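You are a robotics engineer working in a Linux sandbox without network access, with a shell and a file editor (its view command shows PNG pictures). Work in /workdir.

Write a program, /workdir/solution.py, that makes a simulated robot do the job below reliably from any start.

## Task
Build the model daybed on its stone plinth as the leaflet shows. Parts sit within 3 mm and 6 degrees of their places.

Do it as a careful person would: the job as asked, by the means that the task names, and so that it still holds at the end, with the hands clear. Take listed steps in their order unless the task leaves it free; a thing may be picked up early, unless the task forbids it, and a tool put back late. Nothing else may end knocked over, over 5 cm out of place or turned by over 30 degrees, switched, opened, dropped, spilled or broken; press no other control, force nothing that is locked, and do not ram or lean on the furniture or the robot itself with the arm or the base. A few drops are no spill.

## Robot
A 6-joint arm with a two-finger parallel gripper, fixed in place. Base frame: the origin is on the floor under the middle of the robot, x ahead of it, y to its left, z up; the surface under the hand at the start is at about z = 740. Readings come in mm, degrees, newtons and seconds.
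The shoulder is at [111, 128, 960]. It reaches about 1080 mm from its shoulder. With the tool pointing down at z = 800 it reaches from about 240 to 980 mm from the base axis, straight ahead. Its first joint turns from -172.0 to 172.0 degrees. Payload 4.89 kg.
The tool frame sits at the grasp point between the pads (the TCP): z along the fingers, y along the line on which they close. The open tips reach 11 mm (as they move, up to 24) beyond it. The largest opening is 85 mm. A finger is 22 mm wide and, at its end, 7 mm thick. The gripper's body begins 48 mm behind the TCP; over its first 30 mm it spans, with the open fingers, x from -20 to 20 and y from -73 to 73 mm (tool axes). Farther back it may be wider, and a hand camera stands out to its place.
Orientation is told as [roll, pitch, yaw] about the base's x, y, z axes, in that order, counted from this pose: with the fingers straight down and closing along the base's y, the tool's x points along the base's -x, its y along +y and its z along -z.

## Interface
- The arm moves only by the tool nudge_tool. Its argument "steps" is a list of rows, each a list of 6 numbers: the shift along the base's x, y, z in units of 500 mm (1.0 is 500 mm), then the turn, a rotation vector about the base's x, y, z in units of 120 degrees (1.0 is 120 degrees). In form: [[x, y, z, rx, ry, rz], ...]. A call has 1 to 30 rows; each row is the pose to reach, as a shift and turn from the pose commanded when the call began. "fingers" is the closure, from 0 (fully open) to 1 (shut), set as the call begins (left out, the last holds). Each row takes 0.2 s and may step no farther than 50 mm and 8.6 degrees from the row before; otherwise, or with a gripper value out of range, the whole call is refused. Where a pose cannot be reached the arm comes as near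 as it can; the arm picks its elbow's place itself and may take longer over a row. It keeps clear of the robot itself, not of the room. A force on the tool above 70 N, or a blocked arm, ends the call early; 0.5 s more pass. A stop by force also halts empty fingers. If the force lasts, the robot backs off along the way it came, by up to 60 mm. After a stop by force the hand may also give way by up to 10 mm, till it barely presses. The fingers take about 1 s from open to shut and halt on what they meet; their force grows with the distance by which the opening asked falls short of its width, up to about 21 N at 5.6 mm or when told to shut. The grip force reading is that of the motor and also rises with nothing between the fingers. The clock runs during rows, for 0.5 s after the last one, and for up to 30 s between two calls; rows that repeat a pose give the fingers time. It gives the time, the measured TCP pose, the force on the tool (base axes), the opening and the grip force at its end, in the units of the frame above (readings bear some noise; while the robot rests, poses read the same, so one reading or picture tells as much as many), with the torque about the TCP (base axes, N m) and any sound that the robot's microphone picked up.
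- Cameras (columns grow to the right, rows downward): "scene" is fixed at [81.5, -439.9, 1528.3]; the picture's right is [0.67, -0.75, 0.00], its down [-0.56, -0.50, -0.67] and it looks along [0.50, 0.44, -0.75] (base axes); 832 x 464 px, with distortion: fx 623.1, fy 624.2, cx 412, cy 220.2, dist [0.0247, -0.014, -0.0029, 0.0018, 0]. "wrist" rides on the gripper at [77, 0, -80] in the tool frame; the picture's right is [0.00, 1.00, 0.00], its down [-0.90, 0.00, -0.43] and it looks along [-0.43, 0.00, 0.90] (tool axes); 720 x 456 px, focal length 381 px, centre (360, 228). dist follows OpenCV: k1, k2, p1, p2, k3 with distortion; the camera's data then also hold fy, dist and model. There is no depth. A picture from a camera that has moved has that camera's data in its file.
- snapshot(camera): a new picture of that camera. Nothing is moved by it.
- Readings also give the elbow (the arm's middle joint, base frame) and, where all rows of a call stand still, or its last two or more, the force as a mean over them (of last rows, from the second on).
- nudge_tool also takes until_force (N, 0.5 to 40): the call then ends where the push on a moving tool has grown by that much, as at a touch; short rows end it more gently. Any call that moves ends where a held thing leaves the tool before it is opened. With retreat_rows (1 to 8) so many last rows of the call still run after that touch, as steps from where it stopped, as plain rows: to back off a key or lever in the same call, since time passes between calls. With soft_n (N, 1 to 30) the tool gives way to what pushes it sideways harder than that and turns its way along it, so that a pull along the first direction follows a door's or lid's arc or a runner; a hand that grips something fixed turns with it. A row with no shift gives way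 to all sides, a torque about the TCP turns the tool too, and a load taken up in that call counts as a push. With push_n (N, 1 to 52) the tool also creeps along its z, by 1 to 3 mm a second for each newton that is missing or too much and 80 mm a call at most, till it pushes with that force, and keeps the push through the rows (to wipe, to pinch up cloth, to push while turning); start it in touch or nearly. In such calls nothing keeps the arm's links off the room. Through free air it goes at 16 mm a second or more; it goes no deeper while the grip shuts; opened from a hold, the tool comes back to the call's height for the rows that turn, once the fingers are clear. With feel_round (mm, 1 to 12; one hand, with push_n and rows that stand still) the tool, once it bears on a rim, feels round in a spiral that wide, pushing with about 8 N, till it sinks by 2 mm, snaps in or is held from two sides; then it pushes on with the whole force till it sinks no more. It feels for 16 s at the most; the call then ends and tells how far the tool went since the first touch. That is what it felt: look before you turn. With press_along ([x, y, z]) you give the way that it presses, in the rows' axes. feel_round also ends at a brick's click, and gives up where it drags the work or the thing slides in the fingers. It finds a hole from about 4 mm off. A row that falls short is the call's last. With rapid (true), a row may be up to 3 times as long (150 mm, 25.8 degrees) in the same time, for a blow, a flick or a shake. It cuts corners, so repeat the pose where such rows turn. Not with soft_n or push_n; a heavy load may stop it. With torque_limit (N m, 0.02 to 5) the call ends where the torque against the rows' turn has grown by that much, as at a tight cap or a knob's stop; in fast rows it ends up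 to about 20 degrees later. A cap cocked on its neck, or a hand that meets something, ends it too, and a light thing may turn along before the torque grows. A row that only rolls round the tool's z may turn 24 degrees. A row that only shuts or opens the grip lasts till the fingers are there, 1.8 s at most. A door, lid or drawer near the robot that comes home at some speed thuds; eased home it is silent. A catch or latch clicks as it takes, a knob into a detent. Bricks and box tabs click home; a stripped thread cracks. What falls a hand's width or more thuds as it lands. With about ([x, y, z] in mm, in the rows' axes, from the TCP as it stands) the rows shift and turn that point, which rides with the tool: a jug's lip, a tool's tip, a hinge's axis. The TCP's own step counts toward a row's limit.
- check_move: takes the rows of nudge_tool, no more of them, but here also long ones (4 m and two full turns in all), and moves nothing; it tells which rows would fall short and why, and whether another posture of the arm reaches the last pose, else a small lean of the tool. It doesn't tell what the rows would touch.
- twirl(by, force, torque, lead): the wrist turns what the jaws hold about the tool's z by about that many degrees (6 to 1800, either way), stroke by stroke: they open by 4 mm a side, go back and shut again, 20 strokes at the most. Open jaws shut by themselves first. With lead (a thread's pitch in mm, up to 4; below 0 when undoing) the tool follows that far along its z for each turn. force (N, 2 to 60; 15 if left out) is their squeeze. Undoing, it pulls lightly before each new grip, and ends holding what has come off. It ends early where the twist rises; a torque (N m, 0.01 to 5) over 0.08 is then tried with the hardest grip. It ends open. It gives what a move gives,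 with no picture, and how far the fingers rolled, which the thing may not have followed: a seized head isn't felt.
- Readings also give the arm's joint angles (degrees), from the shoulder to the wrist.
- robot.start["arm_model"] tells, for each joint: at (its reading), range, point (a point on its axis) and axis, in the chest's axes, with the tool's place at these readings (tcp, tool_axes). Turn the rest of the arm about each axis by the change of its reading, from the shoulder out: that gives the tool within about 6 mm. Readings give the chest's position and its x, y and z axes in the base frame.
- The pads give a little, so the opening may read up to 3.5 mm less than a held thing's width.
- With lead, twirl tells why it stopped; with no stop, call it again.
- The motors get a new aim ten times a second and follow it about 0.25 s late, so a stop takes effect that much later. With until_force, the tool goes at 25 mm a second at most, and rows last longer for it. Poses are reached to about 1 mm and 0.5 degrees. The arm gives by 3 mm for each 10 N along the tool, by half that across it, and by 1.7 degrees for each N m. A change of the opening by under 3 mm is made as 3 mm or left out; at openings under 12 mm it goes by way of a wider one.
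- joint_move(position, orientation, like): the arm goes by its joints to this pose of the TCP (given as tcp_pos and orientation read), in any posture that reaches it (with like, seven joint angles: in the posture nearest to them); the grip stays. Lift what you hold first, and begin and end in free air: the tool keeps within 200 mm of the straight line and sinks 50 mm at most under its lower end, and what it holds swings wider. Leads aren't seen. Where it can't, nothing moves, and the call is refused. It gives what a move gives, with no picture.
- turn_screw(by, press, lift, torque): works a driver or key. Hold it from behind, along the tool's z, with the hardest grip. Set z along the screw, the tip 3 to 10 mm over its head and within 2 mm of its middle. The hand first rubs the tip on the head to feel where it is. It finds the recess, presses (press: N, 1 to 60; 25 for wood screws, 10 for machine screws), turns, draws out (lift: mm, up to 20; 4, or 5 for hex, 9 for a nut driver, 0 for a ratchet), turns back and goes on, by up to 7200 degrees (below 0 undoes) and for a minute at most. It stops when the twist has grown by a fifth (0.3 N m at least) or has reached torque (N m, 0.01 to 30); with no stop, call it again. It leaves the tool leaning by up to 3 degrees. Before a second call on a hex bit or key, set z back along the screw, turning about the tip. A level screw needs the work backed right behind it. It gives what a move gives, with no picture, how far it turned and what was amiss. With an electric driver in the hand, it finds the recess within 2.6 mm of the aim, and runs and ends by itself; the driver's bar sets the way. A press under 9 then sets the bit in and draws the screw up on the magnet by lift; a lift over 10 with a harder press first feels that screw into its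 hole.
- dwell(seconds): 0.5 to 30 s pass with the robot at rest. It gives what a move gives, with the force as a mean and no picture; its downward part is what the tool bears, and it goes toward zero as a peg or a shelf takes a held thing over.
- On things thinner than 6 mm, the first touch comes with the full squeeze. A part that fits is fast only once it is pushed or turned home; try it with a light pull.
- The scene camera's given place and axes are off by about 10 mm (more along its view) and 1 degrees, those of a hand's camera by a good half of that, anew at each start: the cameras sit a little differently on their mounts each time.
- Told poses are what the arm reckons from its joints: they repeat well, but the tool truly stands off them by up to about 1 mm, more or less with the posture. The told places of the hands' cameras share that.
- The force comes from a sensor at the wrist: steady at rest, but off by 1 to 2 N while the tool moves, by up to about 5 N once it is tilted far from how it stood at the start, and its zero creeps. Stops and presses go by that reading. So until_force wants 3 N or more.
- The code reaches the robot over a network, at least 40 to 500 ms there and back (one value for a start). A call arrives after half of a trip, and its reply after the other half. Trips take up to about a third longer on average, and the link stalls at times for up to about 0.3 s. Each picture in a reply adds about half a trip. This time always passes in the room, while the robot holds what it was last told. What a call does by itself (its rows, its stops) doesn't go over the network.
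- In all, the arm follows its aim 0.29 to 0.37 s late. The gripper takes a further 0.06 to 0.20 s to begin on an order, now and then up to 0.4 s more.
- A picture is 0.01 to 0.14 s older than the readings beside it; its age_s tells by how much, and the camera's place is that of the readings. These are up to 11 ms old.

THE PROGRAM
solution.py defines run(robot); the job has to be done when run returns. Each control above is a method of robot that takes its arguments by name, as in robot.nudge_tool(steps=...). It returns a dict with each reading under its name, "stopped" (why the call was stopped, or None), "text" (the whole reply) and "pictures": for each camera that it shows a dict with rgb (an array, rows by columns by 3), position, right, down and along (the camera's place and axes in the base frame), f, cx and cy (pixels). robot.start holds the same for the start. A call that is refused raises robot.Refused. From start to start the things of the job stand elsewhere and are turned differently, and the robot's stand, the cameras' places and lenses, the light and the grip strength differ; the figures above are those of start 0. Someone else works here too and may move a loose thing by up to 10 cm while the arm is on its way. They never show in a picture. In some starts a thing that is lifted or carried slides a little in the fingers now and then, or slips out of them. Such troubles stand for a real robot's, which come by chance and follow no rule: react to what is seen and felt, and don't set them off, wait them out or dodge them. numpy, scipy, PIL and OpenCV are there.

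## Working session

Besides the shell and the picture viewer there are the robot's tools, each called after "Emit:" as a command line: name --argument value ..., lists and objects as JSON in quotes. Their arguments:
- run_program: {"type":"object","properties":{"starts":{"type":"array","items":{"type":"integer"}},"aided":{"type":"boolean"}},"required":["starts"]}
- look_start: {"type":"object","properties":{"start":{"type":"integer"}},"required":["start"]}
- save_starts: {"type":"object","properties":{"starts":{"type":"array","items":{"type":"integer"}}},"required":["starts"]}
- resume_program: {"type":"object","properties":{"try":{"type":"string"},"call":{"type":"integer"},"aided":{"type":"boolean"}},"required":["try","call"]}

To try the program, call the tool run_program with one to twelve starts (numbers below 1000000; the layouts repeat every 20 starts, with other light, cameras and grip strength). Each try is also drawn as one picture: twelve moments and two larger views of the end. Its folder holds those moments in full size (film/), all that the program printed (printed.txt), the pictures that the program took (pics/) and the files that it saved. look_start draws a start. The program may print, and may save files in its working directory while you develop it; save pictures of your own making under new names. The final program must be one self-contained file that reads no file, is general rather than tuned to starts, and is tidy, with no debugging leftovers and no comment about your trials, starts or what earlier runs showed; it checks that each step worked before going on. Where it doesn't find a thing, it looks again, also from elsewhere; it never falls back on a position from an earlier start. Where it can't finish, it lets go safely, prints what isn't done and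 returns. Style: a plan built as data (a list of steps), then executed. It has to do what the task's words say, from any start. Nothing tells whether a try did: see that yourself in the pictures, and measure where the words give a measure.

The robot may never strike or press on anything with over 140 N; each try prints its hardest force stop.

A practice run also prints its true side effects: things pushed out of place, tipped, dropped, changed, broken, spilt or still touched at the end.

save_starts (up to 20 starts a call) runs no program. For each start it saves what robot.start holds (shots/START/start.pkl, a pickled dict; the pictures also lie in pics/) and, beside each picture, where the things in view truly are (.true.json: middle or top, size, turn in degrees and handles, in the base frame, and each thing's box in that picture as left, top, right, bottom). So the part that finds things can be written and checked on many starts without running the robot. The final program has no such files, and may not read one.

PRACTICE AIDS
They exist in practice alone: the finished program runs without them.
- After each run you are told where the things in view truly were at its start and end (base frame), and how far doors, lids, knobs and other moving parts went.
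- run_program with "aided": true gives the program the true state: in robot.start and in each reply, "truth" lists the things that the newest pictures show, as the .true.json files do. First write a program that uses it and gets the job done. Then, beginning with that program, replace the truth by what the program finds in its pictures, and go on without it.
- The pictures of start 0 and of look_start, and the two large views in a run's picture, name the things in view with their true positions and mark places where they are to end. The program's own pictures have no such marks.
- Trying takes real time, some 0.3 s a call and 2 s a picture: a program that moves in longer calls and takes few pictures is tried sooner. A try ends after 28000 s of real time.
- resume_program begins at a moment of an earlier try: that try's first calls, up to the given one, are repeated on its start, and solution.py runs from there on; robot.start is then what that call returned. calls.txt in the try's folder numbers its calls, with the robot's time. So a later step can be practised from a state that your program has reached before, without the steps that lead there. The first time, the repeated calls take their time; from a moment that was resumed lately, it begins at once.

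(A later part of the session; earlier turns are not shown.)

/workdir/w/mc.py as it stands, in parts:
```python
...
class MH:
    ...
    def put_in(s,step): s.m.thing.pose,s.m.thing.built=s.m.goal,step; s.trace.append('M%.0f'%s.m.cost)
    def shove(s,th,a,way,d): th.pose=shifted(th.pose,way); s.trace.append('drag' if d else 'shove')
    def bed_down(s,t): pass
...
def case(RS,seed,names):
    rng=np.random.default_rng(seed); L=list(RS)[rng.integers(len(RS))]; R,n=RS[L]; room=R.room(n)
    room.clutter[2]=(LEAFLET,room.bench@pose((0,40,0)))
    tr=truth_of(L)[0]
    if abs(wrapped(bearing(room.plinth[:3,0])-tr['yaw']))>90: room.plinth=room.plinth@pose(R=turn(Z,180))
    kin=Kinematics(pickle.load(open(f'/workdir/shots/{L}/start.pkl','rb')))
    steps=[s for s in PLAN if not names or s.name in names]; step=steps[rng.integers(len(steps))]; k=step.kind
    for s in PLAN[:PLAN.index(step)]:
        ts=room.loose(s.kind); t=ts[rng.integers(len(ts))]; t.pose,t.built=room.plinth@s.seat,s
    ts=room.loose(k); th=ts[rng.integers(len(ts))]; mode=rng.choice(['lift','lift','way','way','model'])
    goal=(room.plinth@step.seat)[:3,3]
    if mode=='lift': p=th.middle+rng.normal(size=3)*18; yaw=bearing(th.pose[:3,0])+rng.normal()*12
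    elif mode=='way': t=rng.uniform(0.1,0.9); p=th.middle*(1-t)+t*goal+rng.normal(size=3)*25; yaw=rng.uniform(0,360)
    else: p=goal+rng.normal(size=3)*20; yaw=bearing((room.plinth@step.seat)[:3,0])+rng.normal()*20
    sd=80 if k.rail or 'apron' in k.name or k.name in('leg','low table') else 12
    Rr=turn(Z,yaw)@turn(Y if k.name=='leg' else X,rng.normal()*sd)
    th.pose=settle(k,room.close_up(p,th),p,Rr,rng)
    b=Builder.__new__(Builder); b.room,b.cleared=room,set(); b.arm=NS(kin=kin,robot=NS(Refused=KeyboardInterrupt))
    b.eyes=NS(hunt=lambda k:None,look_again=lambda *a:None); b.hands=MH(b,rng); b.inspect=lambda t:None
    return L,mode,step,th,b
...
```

```bash
cd /workdir && cat src/k_hands.py
```

```text
# Offsets along and across a part by which the way into its seat is felt for, one go after another.
NUDGES = [(0, 0), (0, 0), (-2, 0), (2, 0), (0, -1.2), (0, 1.2)]


class Hands:
    """Takes things, puts them in and pushes them, checking each act."""

    def __init__(self, eyes):
        self.eyes, self.arm, self.room = eyes, eyes.arm, eyes.room
        self.move, self.source, self.clearness = None, None, 0.0
        self.hold, self.seen = None, None

    def rise(self, height, opening=None, way=Z):
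        arm = self.arm
        start = shifted(arm.aim, min(height, 14) * way)
        return arm.follow(straight(arm.aim, start, 7) + straight(start, shifted(arm.aim, height * way), 30), opening)

    def trim(self, wanted):
        """Takes out what the joints' friction left of a move, arriving from above."""
        arm = self.arm
        aim = stepped(arm.aim, step_between(arm.pose, wanted))
        arm.follow(straight(arm.aim, shifted(aim, 3 * Z)) + [aim, aim])

    def lower(self, target, free, force=5.0):
        """Goes down to a pose, feeling its way for the last bit. Returns how far short it ends."""
        arm, way = self.arm, way_out(target)
        above = shifted(target, min(free, (arm.pose - target)[:3, 3] @ way) * way)
        if apart(arm.pose, above)[0] > 1 and not arm.line(above, 25, rest=1):
            raise Moved('the hand was stopped on its way down', target[:3, 3])
        if np.linalg.norm(np.cross((above - arm.pose)[:3, 3], way)) > 0.9:
            self.trim(above)
        return self.press(target, force)

    def press(self, target, force):
        """Goes on down as far as a pose, or till it bears. Returns how far short that is, with the arm's give."""
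        arm, way = self.arm, way_out(target)
        before = arm.force
        arm.line(shifted(arm.aim, (target - arm.pose)[:3, 3] @ way * way), 3.0, until_force=force)
        return (arm.pose - target)[:3, 3] @ way + GIVE * max((arm.force - before) @ way - 1.5, 0)

    def confirm(self, thing):
        """Checks from above that a thing is where it was believed to be, and refines its pose."""
        room, kind, views = self.room, thing.kind, [self.arm.look()]
        others = near_by(*thing.placed, room.solids(thing))
        starts = [thing.pose] if kind.rail else kind.flips(thing.pose)
        T, score = refit(alone(kind.solid), starts, views, SLIDING, others)
        distance, angle = apart(T, thing.pose)
        log('    confirm', step_between(thing.pose, T)[:3], angle, score)  #DBG
        if score < room.least_likeness(thing):
            raise Moved(f'the {kind.name} is not where it was', thing.middle)
        thing.pose = T
        if distance > 3 or angle > 5:
            raise Trouble(f'the {kind.name} lies a little differently')

    def take(self, move):
        """Takes a thing. A grip that fails counts as a worse one from then on."""
        arm, thing, grip = self.arm, move.thing, move.grip
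        way = way_out(thing.pose @ grip.tool)
        self.eyes.travel(shifted(thing.pose @ grip.tool, HOVER * way), move.take_gap)
        self.confirm(thing)
        grip.cost += 1
        target = thing.pose @ grip.tool
        tips = (carry(target, hand_skin(move.take_gap)) @ way).min()
        short = self.lower(target, (carry(thing.pose, thing.kind.solid.corners) @ way).max() - tips + 5)
        if short > 3:
            self.rise(HOVER, way=way)
            raise Moved(f'the fingers met something over the {thing.kind.name}', thing.middle)
        if arm.reply['stopped']:
            arm.line(shifted(arm.aim, 1.5 * way))
        arm.follow([arm.aim] * 2, 0)
        error = step_between(np.eye(4), inverse(arm.pose) @ target)
        log('    took', 'short', short, 'error', error[:3], 'gap', arm.gap, 'force', arm.force)  #DBG
        self.move, self.source, thing.built = move, arm.pose, None
        self.hold = self.seen = stepped(np.eye(4), error * (1, 0, 1, 0, 1, 0)) @ inverse(grip.tool)
        self.check_hold()
        grip.cost -= 1
        self.rise(HOVER)
        self.check_hold()
        self.clearness = 0.6
        self.clearness = self.sight_held(arm.look(), 0.0)

    def check_hold(self):
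        """What has turned in the fingers is laid down where it is, and like what has fallen it must be found anew."""
        arm, move = self.arm, self.move
        if not move.grip.holds(arm.gap):
            lifted, opening = apart(arm.pose, self.source)[0] > 5, max(move.take_gap, arm.gap + 6)
            if lifted and arm.gap > 4:
                self.sink()
            thing, self.move = move.thing, None
            thing.pose = arm.pose @ self.hold
            point = thing.middle
            log('  !lost', thing.kind.name, point, 'goal', move.goal[:3, 3], 'gap', arm.gap)  #DBG
            if np.linalg.norm((thing.pose - move.goal)[:2, 3]) < 15:
                thing.pose = move.goal
            else:
                self.room.things.remove(thing)
            if arm.gap > 4 or not lifted:
                arm.follow([arm.aim] * 2, opening)
            self.rise(HOVER, opening, way_out(arm.pose))
            raise Moved(f'the {thing.kind.name} is not in the fingers', point)

    def sight_held(self, view, doubt=0.06):
        """Measures how the held thing sits between the pads.

        It may sink and tip there at any time. As the background can mislead, a change has to fit the
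        better the greater it is, and any other shift is only believed if it fits better by the `doubt`.
        Of a rail held by its faces, the pose `seen` goes into the `hold` only as far as it is clearly tipped.
        """
        thing, grip, kind = self.move.thing, self.move.grip, self.move.thing.kind
        thing.pose = view.tool @ self.hold
        if kind.soft or grip.edgy:
            return 0.0
        view, closing, doubt = view.crowded(), view.tool[:3, 1], doubt + kind.doubt
        level = unit(np.cross(closing, -Z))
        tips = pose(carry(view.tool, tip_reach(grip.width) * Z), np.array([level, closing, np.cross(level, closing)]).T)
        group = [(kind.solid, inverse(tips) @ view.tool @ self.seen)]
        others = near_by(BODY, view.tool, self.room.solids(thing), 60)
        axes = np.kron(np.eye(2), tips[:3, :3])
        sinking, shifting = (axes @ stiffness(*spread) @ axes.T for spread in (
            ((0.03, 0.03, 2), (0.02, 3, 0.02)), ((1.5, 0.5, 1.5), (0.4, 3, 0.4))))
        before = likeness(group, tips, [view], others)
        T, score = refit(group, [tips], [view], sinking, others)
        if score < self.clearness - 0.15:
            starts = [tips @ pose(sunk * Z, turn(Y, tipped)) for sunk in (0, 3, 7) for tipped in (0, -6, 6, -15, 15)]
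            T, score = refit(group, starts, [view], sinking, others)
        starts = [T @ pose(by * X) for by in ((0, -4, 4, -8, 8) if kind.solid.radius > 50 else (0,))]
        other, other_score = refit(group, starts, [view], shifting, others)
        if other_score > score + doubt:
            T, score = other, other_score
        log('    held', step_between(np.eye(4), inverse(tips) @ T) * (1, 1, 1, 57, 57, 57), before, score, other_score)  #DBG
        if score > max(before + doubt / 4 + 0.015 * max(sum(apart(tips, T)) - 2, 0), LIKELY):
            self.seen = inverse(view.tool) @ T @ group[0][1]
        if not kind.rail or grip.width > 10:
            self.hold = self.seen
        elif apart(self.hold, self.seen)[1] > 3:
            pivot = pose(tip_reach(grip.width) * Z)
            self.hold = pivot @ pose(R=(self.seen @ inverse(self.hold))[:3, :3]) @ inverse(pivot) @ self.hold
        thing.pose = view.tool @ self.hold
        return max(score, before)

    def carry_to(self, goal):
        """Brings the held thing to a pose."""
        try:
            self.eyes.travel(goal @ inverse(self.hold), load=(self.move.thing, self.hold))
        finally:
            self.check_hold()

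    def let_go(self, opening, height=HOVER):
        arm, thing = self.arm, self.move.thing
        thing.pose, self.move = arm.pose @ self.hold, None
        arm.follow([arm.aim] * 2, opening)
        self.rise(height, way=way_out(arm.pose))

    def set_down(self, goal, opening):
        """Stands the held thing on what is under this pose."""
        way = way_out(goal @ inverse(self.hold))
        self.carry_to(shifted(goal, HOVER * way))
        self.sight_held(self.arm.look())
        self.lower(shifted(goal @ inverse(self.hold), -2 * way), 20, force=4.0)
        log('    set down', (self.arm.pose @ self.hold - goal)[:3, 3], self.arm.force)  #DBG
        self.let_go(opening)

    def sink(self):
        """Lowers the held thing on to whatever is under it, as far as the hand has room."""
        arm = self.arm
        hand = np.vstack([hand_skin(round(gap), 6.0) for gap in (arm.gap, self.move.take_gap)])
        free = self.room.chart(self.move.thing).headroom([arm.pose], hand, 6)[0]
        self.press(shifted(arm.pose, -max(free - 3, 0) * way_out(arm.pose)), 4.0)

    def line_up(self, seat, height, tolerance):
        """Brings the held thing to a height over its seat, by what the camera shows of both."""
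        arm, thing = self.arm, self.move.thing
        corners = thing.kind.solid.corners
        for _ in range(4):
            view = arm.look()
            thing.pose = view.tool @ self.hold
            if not thing.kind.rail:
                self.sight_held(view)
            if not self.eyes.sight_model([view], thing):
                raise Moved('the plinth is not where it was', None)
            wanted = shifted(self.room.plinth @ seat, height * Z)
            miss = (carry(wanted, corners) - carry(arm.pose @ self.hold, corners))[corners[:, 2] < 18]
            log('    miss', np.abs(miss).max(0))  #DBG
            if np.linalg.norm(miss[:, :2], axis=1).max() < tolerance:
                break
            if apart(wanted @ inverse(self.hold), self.move.goal @ self.move.grip.tool)[1] > 20:
                raise Trouble(f'the {thing.kind.name} has turned too far in the fingers')
            self.trim(wanted @ inverse(self.hold))
            self.check_hold()

    def approach(self, step, seat):
        """Brings the held thing over its seat. A rail is first looked at beside the model, against the table."""
        room, thing, seat = self.room, self.move.thing, shifted(seat, step.detour * Y)
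        goal = room.plinth @ seat
        clear = -room.close_up(goal[:3, 3], thing).headroom([goal], thing.kind.solid.skin(3.0), 6)[0]
        high = max(clear + 14, step.depth + 14, 24)
        if thing.kind.rail:
            self.carry_to(shifted(goal, high * Z + 35 * np.sign(seat[:3, 3] @ seat[:3, 1]) * goal[:3, 1]))
            self.sight_held(self.arm.look())
        self.carry_to(shifted(goal, high * Z))
        self.line_up(seat, high, 2.0)

    def try_seat(self, step, seat, beyond, nudge):
        """One go at lowering the held thing to a pose, or a little beyond it. Returns how far short it ends."""
        arm, room = self.arm, self.room
        low = max(step.depth + 4 + 3 * step.kind.rail - (seat[2, 3] - step.place[2]), 4)
        above = room.plinth @ shifted(seat, (0, step.detour, low)) @ inverse(self.hold)
        arm.line(above, 4.0, rest=1, until_force=6)
        self.check_hold()
        if arm.pose[2, 3] > above[2, 3] + 2:
            log('    in: blocked', arm.pose[2, 3] - above[2, 3])  #DBG
            return low + arm.pose[2, 3] - above[2, 3]
        self.line_up(seat, low, 0.6)
        if any(nudge):
            arm.line(shifted(arm.aim, (room.plinth @ seat)[:3, :2] @ nudge), until_force=4)
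        target = shifted(room.plinth @ seat @ inverse(self.hold), -beyond * Z)
        short = self.press(target, 9.0 if step.firm else 4.0) - beyond
        log('    in', 'short', short, 'force', arm.force, 'at', step_between(room.plinth @ seat, arm.pose @ self.hold) * (1, 1, 1, 57, 57, 57))  #DBG
        self.check_hold()
        return short

    def enter(self, step, seat, beyond):
        """Lowers the held thing to a pose in the plinth's frame, feeling for the way in if it must."""
        for attempt, nudge in enumerate(NUDGES if step.depth else NUDGES[:2]):
            short = self.try_seat(step, seat, beyond, nudge)
            if short < step.slack:
                return short
            self.rise(max(step.depth + 8 - self.move.drop - short, 8))
            if not step.kind.rail:
                self.sight_held(self.arm.look())
            elif attempt % 2:
                self.approach(step, shifted(seat, -self.move.drop * Z))
        raise Moved(f'the {step.name} does not go in', self.move.goal[:3, 3])

    def slide(self, way):
        """Moves the held thing along till it meets something."""
        self.arm.line(shifted(self.arm.aim, way), 0.8, until_force=3.5)
        log('    slid', (inverse(self.room.plinth) @ self.arm.pose @ self.hold)[:3, 3], self.arm.force, bool(self.arm.reply['stopped']))  #DBG
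        self.check_hold()

    def tuck_in(self, step, seat):
        """Dips the held pad's far end into the frame and up against it, so that the other end clears the rim."""
        arm, half = self.arm, step.kind.solid.high[0]
        held_at = inverse(self.hold)[0, 3]
        lead = -np.copysign(1, held_at)
        end = pose(lead * half * X)
        tipped = end @ pose(R=turn(Y, lead * np.degrees(4.8 / (half + abs(held_at))))) @ inverse(end)
        self.enter(step, shifted(seat @ pose((-2.5 * lead, 0, 1)) @ tipped, -step.aside * Y), 0.0)
        self.slide(4.5 * lead * (self.room.plinth @ seat)[:3, 0])
        if step.aside:
            arm.line(arm.aim @ self.hold @ inverse(tipped) @ inverse(self.hold), 2.0, rest=1, until_force=5)
            self.slide(1.6 * step.aside * self.room.plinth[:3, 1])

    def put_in(self, step):
        """Lowers the held thing into its seat and lets go."""
        room, move = self.room, self.move
        thing, seat = move.thing, inverse(room.plinth) @ move.goal
        self.approach(step, seat)
        spot = np.zeros(3) if step.kind.rail else carry(inverse(self.hold), tip_reach(12) * Z)
        if step.tucked:
            self.tuck_in(step, seat)
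            unsure = False
        else:
            short = self.enter(step, shifted(seat, move.drop * Z), 0.0 if move.drop else 3.0)
            unsure = step.depth and (short > 1.5 or step.kind.rail)
        self.let_go(move.leave_gap, 25 if unsure else HOVER)
        thing.pose, thing.built = room.plinth @ seat, step
        if unsure:
            self.press_home(thing, carry(thing.pose, spot))
        if step.tucked:
            self.bed_down(thing)

    def feel(self, thing, spot):
        """Presses on a part with the shut finger tips, and stays. Returns how much too high it stands there."""
        tool = shifted(self.arm.aim, spot - carry(self.arm.aim, tip_reach(12) * Z))
        top = around(spot, 6, 1.0).relief([thing.placed]).max()
        tool = shifted(tool, (top - carry(tool, hand_skin(0))[:, 2].min()) * Z)
        self.arm.line(shifted(tool, 20 * Z), rest=5, opening=0)
        short = self.lower(shifted(tool, -3 * Z), 12, force=7.0) - 3
        log('    pressed', short, self.arm.force)  #DBG
        return short

    def press_home(self, thing, spot):
        high = self.feel(thing, spot)
        self.rise(HOVER)
        if high > 3:
            raise Moved(f'the {thing.kind.name} stands proud', thing.middle, thing)

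    def bed_down(self, thing):
        """Feels both ends of a pad. One that rides on a rim is rubbed inward and to both sides, till it drops in."""
        arm, (lengthwise, across) = self.arm, thing.pose[:3, :2].T
        for outward in (-lengthwise, lengthwise):
            spot = thing.middle + (thing.kind.solid.high[0] - 14) * outward
            tools = np.array([upright(spot + HOVER * Z, bearing(outward) + turned) for turned in (0, 90, -90)])
            self.eyes.travel(tools[arm.kin.reaches(tools, self.room.chart()).argmax()], 0)
            for size in (3, 4, 5):
                if self.feel(thing, spot) < 2.4:
                    self.rise(HOVER)
                    break
                pressed = shifted(arm.aim, -2 * Z)
                for inward, aside in ((0, 0), (1, 0), (1, -1), (1, 1)):
                    arm.line(shifted(pressed, size * (aside * across - inward * outward)), 1.0, rest=1)
                    log('    rub', (arm.pose - pressed)[:3, 3], arm.force)  #DBG
                self.rise(20)
            else:
                self.press_home(thing, spot)

    def shove(self, thing, start, way, opening, drags):
        arm = self.arm
        self.eyes.travel(shifted(start, HOVER * Z), opening)
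        if self.lower(shifted(start, -2 * drags * Z), 22, force=4.0) < 2.5 + 2 * drags:
            if drags:
                arm.line(shifted(arm.aim, -2 * Z))
            log('    shoving', (arm.pose - start)[:3, 3], arm.force)  #DBG
            arm.line(shifted(arm.aim, way + 3 * (not drags) * unit(way)), 5.0, until_force=10)
            log('    shoved', (arm.pose - start)[:3, 3], arm.force)  #DBG
            arm.line(shifted(arm.aim, 4 * (Z if drags else -unit(way))))
            thing.pose = shifted(thing.pose, way)
        self.rise(HOVER)
        self.eyes.look_again(thing.middle)
```

```bash
cd /workdir && cat src/f_find.py
```

```text
# ---------------------------------------------------------------- finding things

# Grades of a pose's likeness, and of what edges alone tell of a part on the model.
SURE, LIKELY, FAINT = 0.7, 0.45, 0.25
TRACED, HINTED = 0.48, 0.32
rating = operator.itemgetter(1)


class Grid:
    """Square cells over a patch of the table."""

    def __init__(self, low, high, cell):
        self.low, self.cell = np.array(low[:2], float), cell
        self.shape = tuple(np.ceil((np.array(high[:2]) - self.low) / cell).astype(int)[::-1] + 1)

    def cells(self, points):
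        """Rows and columns of points; those outside go to the border."""
        return tuple(np.clip((points[..., i] - self.low[i]) / self.cell + 0.5, 0, self.shape[1 - i] - 1)
                     .astype(np.intp) for i in (1, 0))

    def points(self, rows, columns, z=TABLE):
        return np.stack(np.broadcast_arrays(self.low[0] + columns * self.cell,
                                            self.low[1] + rows * self.cell, z), axis=-1)

    def warp(self, view, image, z):
        """What a view shows at each cell, were it at this height."""
        T = inverse(view.place)
        K = np.array([[view.f, 0, view.centre[0]], [0, view.f, view.centre[1]], [0, 0, 1]])
        H = K @ np.c_[T[:3, :2] * self.cell, carry(T, np.r_[self.low, z])]
        return cv2.warpPerspective(image, H, self.shape[::-1], flags=cv2.INTER_LINEAR | cv2.WARP_INVERSE_MAP)

    def relief(self, solids):
        """The height of the solids' tops in each cell."""
        heights = np.full(self.shape, TABLE, np.float32)
        for solid, T in solids:
            for piece in solid.pieces:
                corners = carry(T, piece.corners)
                (r0, r1), (c0, c1) = self.cells(np.array([corners.min(0), corners.max(0)]))
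                normals = piece.normals @ T[:3, :3].T
                offsets = piece.offsets + normals @ T[:3, 3] + 0.4 * self.cell * np.hypot(*normals[:, :2].T)
                up = np.where(np.abs(normals[:, 2]) < 1e-4, 1e-4, normals[:, 2])
                z = (offsets - self.points(*np.mgrid[r0:r1 + 1, c0:c1 + 1], 0) @ normals.T) / up
                top = np.minimum(z[..., up > 0].min(-1), corners[:, 2].max())
                patch = heights[r0:r1 + 1, c0:c1 + 1]
                np.maximum(patch, np.where(top >= z[..., up < 0].max(-1), top, TABLE), out=patch)
        return heights


def around(centre, radius, cell):
    return Grid(centre[:2] - radius, centre[:2] + radius, cell)


def disc(radius):
    """A round kernel; the radius is in cells."""
    n = int(radius)
    return (np.hypot(*np.mgrid[-n:n + 1, -n:n + 1]) <= radius + 0.3).astype(np.uint8)


class Relief:
    """The heights of what stands on a patch of the table."""

    def __init__(self, grid, solids):
        self.grid, self.layers = grid, {0: grid.relief(solids)}

    def layer(self, margin):
        if margin not in self.layers:
            self.layers[margin] = cv2.dilate(self.layers[0], disc(margin / self.grid.cell))
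        return self.layers[margin]

    def over(self, points, margin):
        """How high points are over all that stands within a margin of them."""
        return points[..., 2] - self.layer(margin)[self.grid.cells(points)]

    def headroom(self, poses, points, margin):
        """The least such height, for a body of points at each of some poses."""
        poses = np.asarray(poses, np.float32)
        return self.over(points @ poses[:, :3, :3].transpose(0, 2, 1) + poses[:, None, :3, 3], margin).min(1)

    def tightness(self, T, points):
        """The cost of bringing a body straight down to a pose; infinite if it would touch."""
        world = carry(T, points)
        return next((cost for margin, cost in ((6, 0), (3, 0.4), (1.2, 1.2))
                     if self.over(world, margin).min() > 1.0), np.inf)


def spot_plinth(view):
    """The pose of the largest patch of stone in a view, and whether it has the plinth's size."""
    grid = Grid((-200, -900), (1000, 700), 2.5)
    stone = grid.warp(view, view.colours[..., 2] * view.free, TABLE + 14) > 0.5
    stone = cv2.morphologyEx(stone.astype(np.uint8), cv2.MORPH_OPEN, np.ones((5, 5), np.uint8))
    count, labels, stats, _ = cv2.connectedComponentsWithStats(stone)
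    found = []
    for label in range(1, count):
        points = grid.points(*np.nonzero(labels == label))[:, :2].astype(np.float32)
        (x, y), size, angle = cv2.minAreaRect(points)
        share = stats[label, cv2.CC_STAT_AREA] * grid.cell ** 2 / (260 * 140)
        if share > 0.15 and max(size) < 310 and min(size) < 190 and 250 < np.hypot(x, y) < 950:
            whole = abs(max(size) - 262) < 22 and abs(min(size) - 142) < 18
            found.append((share, pose((x, y, TABLE), turn(Z, angle + 90 * (size[1] > size[0]))), whole))
    return max(found, key=lambda f: f[0])[1:] if found else (None, False)


def by_veins(plinth, views):
    """The plinth's pose, turned so that x points to its more veined half."""
    grid, veins = Grid((-50, -55), (50, 55), 1.0), 0.0
    points = carry(plinth, grid.points(*np.indices(grid.shape), 16)).reshape(-1, 3)
    for view in views:
        uv = view.project(points)[0]
        shade = np.log(ndimage.map_coordinates(view.smooth[..., 0], uv.T[::-1], order=1) + 5).reshape(grid.shape)
        shown = ndimage.minimum_filter(view.shows(uv).reshape(grid.shape), 15)
        veins = veins + shown * (ndimage.gaussian_filter(shade, 1) - ndimage.gaussian_filter(shade, 3))
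    behind, ahead = (half.mean() for half in np.array_split(np.abs(veins), 2, axis=1))
    if DEBUG: print('veins', round(ahead / behind, 2))  #DBG
    return plinth @ pose(R=turn(Z, 180 * (behind > ahead)))


class Hull:
    """Where a set of views shows red or yellow that no known thing accounts for."""

    def __init__(self, views, known):
        self.views = views
        self.images = [np.dstack([v.colours[..., :2], v.free]) * v.free[..., None] for v in views]
        for solid, T in known:
            self.explain(solid, T)

    def explain(self, solid, T):
        for view, image in zip(self.views, self.images):
            view.blot(image, solid.pieces, T, 2)

    def slice(self, grid, z, fewest=2):
        """Red and yellow at a height: near 1 where all views agree."""
        total = sum(grid.warp(view, image, z) for view, image in zip(self.views, self.images))
        return (total[..., :2] / np.maximum(total[..., 2:], fewest - 0.1)) ** 3


def outline_kernels(solid, R, cell):
    """For each colour, a kernel that answers to the solid's outline as seen from above."""
    grid = around(np.zeros(2), cell * np.ceil((solid.radius + 10) / cell), cell / 2)
    T = resting(solid, R, (0, 0))
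    channels = CHANNEL[solid.colours]
    masks = {c: grid.relief([(Solid([p for p, k in zip(solid.pieces, channels) if k == c]), T)]) > TABLE + 1
             for c in set(channels)}
    whole = np.any(list(masks.values()), axis=0).astype(np.uint8)
    ring = cv2.dilate(whole, disc(7 / grid.cell)) - cv2.dilate(whole, disc(1.5 / grid.cell))
    return {c: np.float32(mask / whole.sum() - 0.7 * ring / ring.sum()) for c, mask in masks.items()}


def guesses(kind, hull, grid, allowed):
    """Rough poses of a kind's parts, the likeliest first, grouped by the place that they account for."""
    solid, peaks = kind.solid, []
    for R in kind.rests:
        z = TABLE + min(0.7 * np.ptp(solid.corners @ R[2]), 30)
        colours = np.maximum(hull.slice(grid, z), hull.slice(grid, z + 9)) * allowed[..., None]
        kernels = outline_kernels(solid, R, grid.cell)
        size = len(next(iter(kernels.values())))
        reach = np.hypot(*np.ptp(solid.corners @ R[:2].T, axis=0)) / 2
        yaws = np.linspace(0, 180, int(np.pi * reach / 5) + 1, endpoint=False)
        best, best_yaw = np.zeros(grid.shape, np.float32), np.zeros(grid.shape)
        for yaw in yaws:
            M = cv2.getRotationMatrix2D((size // 2,) * 2, -yaw, 1)
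            score = 0
            for channel, kernel in kernels.items():
                kernel = cv2.blur(cv2.warpAffine(kernel, M, (size, size)), (2, 2))[::2, ::2] * 4
                score = score + cv2.filter2D(colours[..., channel], -1, kernel, borderType=cv2.BORDER_CONSTANT)
            best_yaw[score > best] = yaw
            best = np.maximum(best, score)
        for row, column in np.argwhere((best > 0.25) & (best >= cv2.dilate(best, disc(4)))):
            peaks.append((best[row, column], grid.points(row, column), best_yaw[row, column], R))
    groups = []
    for score, place, yaw, R in sorted(peaks, key=lambda peak: -peak[0]):
        group = next((g for g in groups if np.linalg.norm(g[1] - place) < 18), None)
        if group is None:
            groups.append(group := (score, place, []))
        for T in (resting(solid, turn(Z, yaw + flip) @ R, place) for flip in (0, 180)):
            if score > 0.6 * group[0] and not any(same_pose(kind, T, other, 14, 12) for other in group[2]):
                group[2].append(T)
    return [poses for _, _, poses in groups]


def same_pose(kind, A, B, distance, angle):
    middle = pose(kind.solid.middle)
    return any(np.all(np.less(apart(A @ middle, twin @ middle), (distance, angle))) for twin in kind.twins(B))


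def best_views(solid, T, views, count=5):
    """Views that show a solid well, from directions as different as may be."""
    points = carry(T, solid.corners)
    middle = carry(T, solid.middle)
    rated = []
    for view in views:
        sight = view.place[:3, 3] - middle
        shown = view.shows(view.project(points)[0]).mean()
        if shown > 0.3:
            rated.append((shown ** 2 / np.linalg.norm(sight), unit(sight), view))
    chosen = []
    while rated and len(chosen) < count:
        chosen.append(max(rated, key=lambda r: r[0] * min([0.6] + [np.linalg.norm(r[1] - c[1]) for c in chosen])))
        rated = [r for r in rated if r is not chosen[-1]]
    return [view for _, _, view in chosen]


def near_by(solid, T, solids, reach=50):
    """Those of the solids that come near one."""
    points = carry(T, solid.skin(10.0))
    return [(other, place) for other, place in solids
            if other.distance(carry(inverse(place), points)).min() < reach]


@functools.cache
def filling(solid):
    """Points spread through a solid."""
    points = np.mgrid[tuple(map(slice, solid.low + 1.5, solid.high, [3] * 3))].reshape(3, -1).T
    points = points[solid.distance(points) < 0]
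    return points[np.random.default_rng(0).permutation(len(points))[:400]]


def overlap(solid, T, solids):
    """The share of a solid that would be inside others."""
    points = carry(T, filling(solid))
    return sum((other.distance(carry(inverse(place), points)) < -1).mean() for other, place in solids)


def oddness(solid, T, solids):
    """What counts against a pose: that it is sunk in the table or in other things, or hangs in the air."""
    points = carry(T, solid.skin(4.0))
    over_table = points[:, 2].min() - TABLE
    gap = min([over_table] + [other.distance(carry(inverse(place), points)).min() for other, place in solids])
    return 0.4 * ramp(-over_table, 2.5, 8) + 0.4 * ramp(overlap(solid, T, solids), 0.15, 0.3) + 0.15 * ramp(gap, 3, 8)


def tumbles(kind, T, solids):
    """Poses in which a part lies on what is under it, about where a pose has it, rolled round its length.

    Upholstery looks the same upside down, so it is only rolled as far as its side.
    """
    solid, place = kind.solid, carry(T, kind.solid.middle)
    relief = Relief(around(place, solid.radius + 10, 2.0), solids)
    lying = turn(Y, 90 * solid.lengthwise[2])
    rolls = range(0, 360, 20) if solid.colours[0] == WOOD else range(-80, 81, 20)
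    for flipped, roll in itertools.product(kind.flips(T), rolls):
        lain = resting(solid, turn(Z, bearing(flipped[:3, :3] @ solid.lengthwise)) @ turn(X, roll) @ lying, place)
        yield shifted(lain, -np.percentile(relief.over(carry(lain, solid.skin(4.0)), 0), 2) * Z)


def pin_down(kind, poses, views, solids, thorough=False):
    """The best of some rough poses after fitting, and its likeness. Its tilt is kept if that will do."""
    solid = kind.solid
    views, others = best_views(solid, poses[0], views), near_by(solid, poses[0], solids)
    if len(views) < 2:
        return poses[0], 0.0

    def rated(T, prior, reaches):
        T = fit(alone(solid), T, views, prior, reaches, others)
        doubt = 0.04 * (prior is FREE) + kind.soft * np.interp(slope(T[:3, 2]), (0, 3, 40, 90), (0, 0.1, 0.12, 0.3))
        return T, likeness(alone(solid), T, views, others) - doubt - oddness(solid, T, others)

    def likeliest(starts):
        return sorted((rated(T, UNTILTED, COARSE) for T in starts), key=rating, reverse=True)

    kept = likeliest(poses)
    tried = [rated(kept[0][0], UNTILTED, (2, 2)), rated(poses[0], FREE, FINE)]
    if tried[0][1] > 0.12:
        tried += [rated(T, FREE, (8, 6) + FINE) for T, _ in kept[:3]]
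    best, middle = max(tried, key=rating), pose(solid.middle)
    if thorough and 0.05 < best[1] < SURE:
        kept = likeliest([T @ pose(by * solid.lengthwise) for T, _ in kept[:4] for by in both(9)]
                         + list(tumbles(kind, best[0], others)))
        best = max(best, rated(kept[0][0], UNTILTED, FINE), *(rated(T, FREE, (8, 6) + FINE) for T, _ in kept[:6]),
                   key=rating)
        for axis, angle in itertools.product(np.eye(3), both(22)):
            if FAINT < best[1] < SURE:
                T = best[0] @ middle @ pose(R=turn(axis, angle)) @ inverse(middle)
                best = max(best, rated(T, FREE, COARSE + FINE), key=rating)
    if solid.radius > 90 and FAINT < best[1] < 0.9:
        best = max(best, *(rated(best[0] @ pose(by * solid.lengthwise), UNTILTED, (6,) + FINE)
                           for by in mirrored(8, 16, 24)), key=rating)
    return best


def clear_likeness(kind):
    """The likeness above which a pose is in no doubt."""
    return 0.55 if kind.soft else SURE


def search(kind, count, hull, grid, allowed, solids, rivals=()):
    """Up to so many parts of a kind, as poses with their likeness. The `rivals` are such poses known before."""
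    found, groups, clear = [], guesses(kind, hull, grid, allowed)[:count + 3], clear_likeness(kind)
    for poses in groups:
        found.append(pin_down(kind, poses, hull.views, solids))
        if DEBUG: print('   ', kind.name, len(poses), carry(found[-1][0], kind.solid.middle).round(), round(slope(found[-1][0][:3, 2])), round(found[-1][1], 2))  #DBG
        if sum(score > SURE for _, score in found) >= count:
            break
    for index in sorted(range(len(found)), key=lambda i: -found[i][1])[:count + 1]:
        if found[index][1] < clear and sum(score > clear for _, score in found) < count:
            found[index] = pin_down(kind, [found[index][0], *groups[index]], hull.views, solids, True)
            if DEBUG: print('     thorough', carry(found[index][0], kind.solid.middle).round(), round(slope(found[index][0][:3, 2])), round(found[index][1], 2))  #DBG
    chosen = []
    for T, score in sorted([*rivals, *(pair for pair in found if pair[1] > LIKELY)], key=rating, reverse=True):
        taken = [(kind.solid, other) for other, _ in chosen] + [s for s in solids if s[0].colours[0] != PLAIN]
        if overlap(kind.solid, T, taken) < 0.2:
            chosen.append((T, score))
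    return chosen[:count]


def stray_edges(views, known, grid, heights):
    """By direction, height and cell: how clearly (0 to 255) the views show an edge that is no known thing's."""
    fine = Grid(grid.low, grid.low + (np.array(grid.shape[::-1]) - 1) * grid.cell, grid.cell / 2)
    field = np.zeros((8, len(heights), *grid.shape), np.float32)
    for view in views:
        free, edges = view.free.astype(np.float32), group_edges(known, np.eye(4), view, (), 0.0)
        for uv, normal in zip(edges.uv, edges.normal) if edges else ():
            run = 2 * np.array([-normal[1], normal[0]])
            cv2.line(free, *(np.round(8 * (uv + s * run)).astype(int) for s in (-1, 1)), 0, 3, shift=3)
        for level, z in enumerate(heights):
            image = fine.warp(view, view.smooth, z)
            gx, gy = (cv2.Sobel(image, -1, *order, scale=0.25) for order in ((1, 0), (0, 1)))
            cosine, sine, power = ((a * b).sum(2) for a, b in ((gx - gy, gx + gy), (2 * gx, gy), (gx, gx)))
            power += (gy * gy).sum(2) + 1e-3
            clear = ramp(np.sqrt(power) / (np.linalg.norm(image, axis=2) + 40), 0.04, 0.14) * fine.warp(view, free, z)
            for k in range(8):
                along_it = ramp(-(cosine * np.cos(k * np.pi / 4) + sine * np.sin(k * np.pi / 4)) / power, 0.65, 0.9)
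                field[k, level] += cv2.dilate(np.float32(clear * along_it), np.ones((2, 2)))[::2, ::2]
    return (field * 255 / len(views)).astype(np.uint8)


def upper_edges(solid, R, count=48):
    """Points, told from its middle, and directions of those edges of a solid so turned that show from above."""
    points, tangents, rounded, _ = solid.edge_samples()
    shown = sum(~solid.hits(points, (1000 * Z + 250 * heading(a)) @ R).any(0) for a in range(45, 360, 90))
    upper = (shown >= 3) & (np.abs(tangents @ R[2]) < 0.7)
    index = np.flatnonzero(upper & ~rounded if (upper & ~rounded).sum() > count / 2 else upper)
    index = index[np.linspace(0, len(index) - 1, count).astype(int)]
    return (points[index] - solid.middle) @ R.T, tangents[index] @ R.T


def comb(kind, views, known, plinth):
    """The likeliest pose of a part that has fallen on the model, where only its edges tell, and its likeness."""
    solid, corners, cells = kind.solid, carry(plinth, PLINTH.corners), np.array([4.0, 2.0, 2.0])
    margin = np.ceil(np.array([20, solid.radius, solid.radius]) / cells).astype(int)
    grid = Grid(corners.min(0) - solid.radius - 10, corners.max(0) + solid.radius + 10, cells[1])
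    top = max(carry(T, other.corners)[:, 2].max() for other, T in known)
    heights = np.arange(TABLE, top + 45, cells[0])
    field, peaks = stray_edges(views, known, grid, heights), []
    for rest, tip in itertools.product(kind.rests, mirrored(0, 14, 28) if kind.soft else mirrored(0, 10)):
        R = turn(Y, tip) @ rest
        points, tangents = upper_edges(solid, R)
        for yaw in np.linspace(0, 360, int(np.pi * solid.radius / 2), endpoint=False):
            S = turn(Z, yaw)
            firsts = margin + np.clip(np.round((points @ S.T)[:, ::-1] / cells).astype(int), -margin, margin)
            score = np.zeros(field.shape[1:] - 2 * margin, np.uint16)
            for k, first in zip(np.round(bearing(S @ tangents.T) / 22.5).astype(int) % 8, firsts):
                score += field[k][tuple(map(slice, first, first + score.shape))]
            level, row, column = np.unravel_index(score.argmax(), score.shape) + margin
            T = pose(grid.points(row, column, heights[level]), S @ R) @ pose(-solid.middle)
            peaks.append((score.max() / len(points) / 255, T))
    tried = []
    for score, T in sorted(peaks, key=lambda peak: -peak[0]):
        if len(tried) < 12 and not any(same_pose(kind, T, other, 5, 6) for other, _, _ in tried):
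            fitted = fit(alone(solid), T, views, FREE, (5, 4) + FINE, known)
            score = (score + likeness(alone(solid), fitted, views, known)) / 2 - oddness(solid, fitted, known)
            tried.append((T, fitted, score))
            if DEBUG: print('     comb', round(score, 2), carry(T, solid.middle).round(), round(bearing(T[:3, 0])), round(slope(T[:3, 2])), round(tried[-1][2], 2))  #DBG
    return max(tried, key=lambda row: row[2])[1:]


def locate_bench(views, centre):
    """The bench's pose, by a rail that stands in its holder; None if no holders bear one out."""
    hull, grid = Hull(views, []), around(centre, 520, 3.0)
    everywhere, group = np.ones(grid.shape, bool), [(solid, np.eye(4)) for solid in HOLDERS]
    best = 0.35, None
    for name, places in RACKED.items():
        kind = KINDS[name]
        for T, _ in search(replace(kind, rests=kind.rests[:1]), kind.count + 1, hull, grid, everywhere, []):
            for place, flip in itertools.product(places, (0, 180)):
                bench = pose((*T[:2, 3], TABLE + place[2, 3]), turn(Z, bearing(T[:3, 0]) + flip)) @ inverse(place)
                if (centre - bench[:3, 3]) @ bench[:3, 1] < -100:
                    bench = fit(group, bench, views, SLIDING, (5,) + FINE)
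                    best = max(best, (likeness(group, bench, views), bench), key=lambda pair: pair[0])
                    if DEBUG: print('bench', name, bench[:3, 3].round(), round(likeness(group, bench, views), 2))  #DBG
        if best[0] > SURE:
            break
    return best[1]


def find_leaflets(views, bench):
    """The leaflets at the back of the bench, by their pale lower edges."""
    corners = carry(bench, BENCH)
    grid = Grid(corners.min(0) - 200, corners.max(0) + 200, 3.0)
    seen = sum(grid.warp(v, np.dstack([v.colours[..., 3] * v.free, v.free]), TABLE + 2) for v in views)
    pale = (seen[..., 0] + 0.05) / (seen[..., 1] + 0.1)
    edge, side = np.linspace(-204, 204, 24), np.linspace(6, 60, 8)
    inner, outer = (np.array([(x, -5 * s, 0) for x in edge]
                             + [(k * (210 + 6 * s), y, 0) for k in (-1, 1) for y in side]) for s in (-1, 1))
    found = []
    for xs in (np.arange(-200, 200, 4), np.arange(600, 850, 4)):
        places = carry(bench, np.array([(x, y, 0) for x in xs for y in np.arange(-20, 120, 4)]))
        rated = []
        for yaw in range(-20, 21, 2):
            R = bench[:3, :3] @ turn(Z, yaw)
            score = (pale[grid.cells(places[:, None] + inner @ R.T)]
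                     - pale[grid.cells(places[:, None] + outer @ R.T)]).mean(1)
            rated.append((score.max(), pose(places[score.argmax()], R)))
        score, T = max(rated, key=lambda pair: pair[0])
        if DEBUG: print('leaflet', round(score, 2), carry(inverse(bench), T[:3, 3]).round(), round(bearing((inverse(bench) @ T)[:3, 0])))  #DBG
        if score > 0.12:
            found.append((LEAFLET, T))
    return found


DEBUG = False  #DBG
```

```bash
cd /workdir && sed -i 's/def shove(s,th,a,way,d)/def shove(s,th,a,way,o,d)/; s/b.room,b.cleared=room,set()/b.room,b.cleared,b.shoved=room,set(),[]/' w/mc.py && grep -n -i "yellow" runs/043_start155/log.txt | head -40; ls runs/043_start155; cat runs/043_start155/printed.txt | head -20
```

```text
4: 116.3 #028   found yellow pad [680.23 525.01 746.83] 2 tilt 2 0.83
156: 436.0 #077 STEP yellow pad (0 -19.30 64) from [680. 525. 747.] cost 0.4 w37 tip[-30, 0, 6] tilt 2/0 gaps 55/49 drop 0.0
199: 534.6 #084 PRINT Trying again: the yellow pad stands proud
202: 548.9 #088   check yellow pad [609.78 201.51 809.12] [-27.54  -2.02   0.77   3.13   2.67  -0.24] 0.66
205: 548.9 #088 STEP yellow pad (0 -19.30 64) from [583. 199. 810.] cost 0.5 w37 tip[-30, 0, 6] tilt 4/0 gaps 55/49 drop 0.0
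207: 555.4 #089 PRINT Trying again: the yellow pad lies a little differently
208: 555.4 #089 STEP yellow pad (0 -19.30 64) from [579. 199. 810.] cost 0.5 w37 tip[-30, 0, 6] tilt 4/0 gaps 55/49 drop 0.0
210: 557.5 #090 PRINT Trying again: the yellow pad lies a little differently
211: 557.5 #090 STEP yellow pad (0 -19.30 64) from [576. 199. 810.] cost 0.5 w37 tip[-30, 0, 6] tilt 4/0 gaps 55/49 drop 0.0
213: 559.5 #091 PRINT Trying again: the yellow pad lies a little differently
214: 559.5 #091 STEP yellow pad (0 -19.30 64) from [565. 198. 810.] cost 0.5 w37 tip[-30, 0, 6] tilt 4/0 gaps 55/49 drop 0.0
calls.txt
film
film.png
log.txt
pics
printed.txt
solution.py
state.pkl
Trying again: the yellow pad stands proud
Trying again: the yellow pad lies a little differently
Trying again: the yellow pad lies a little differently
Trying again: the yellow pad lies a little differently
Trying again: the low table is not in the fingers
```

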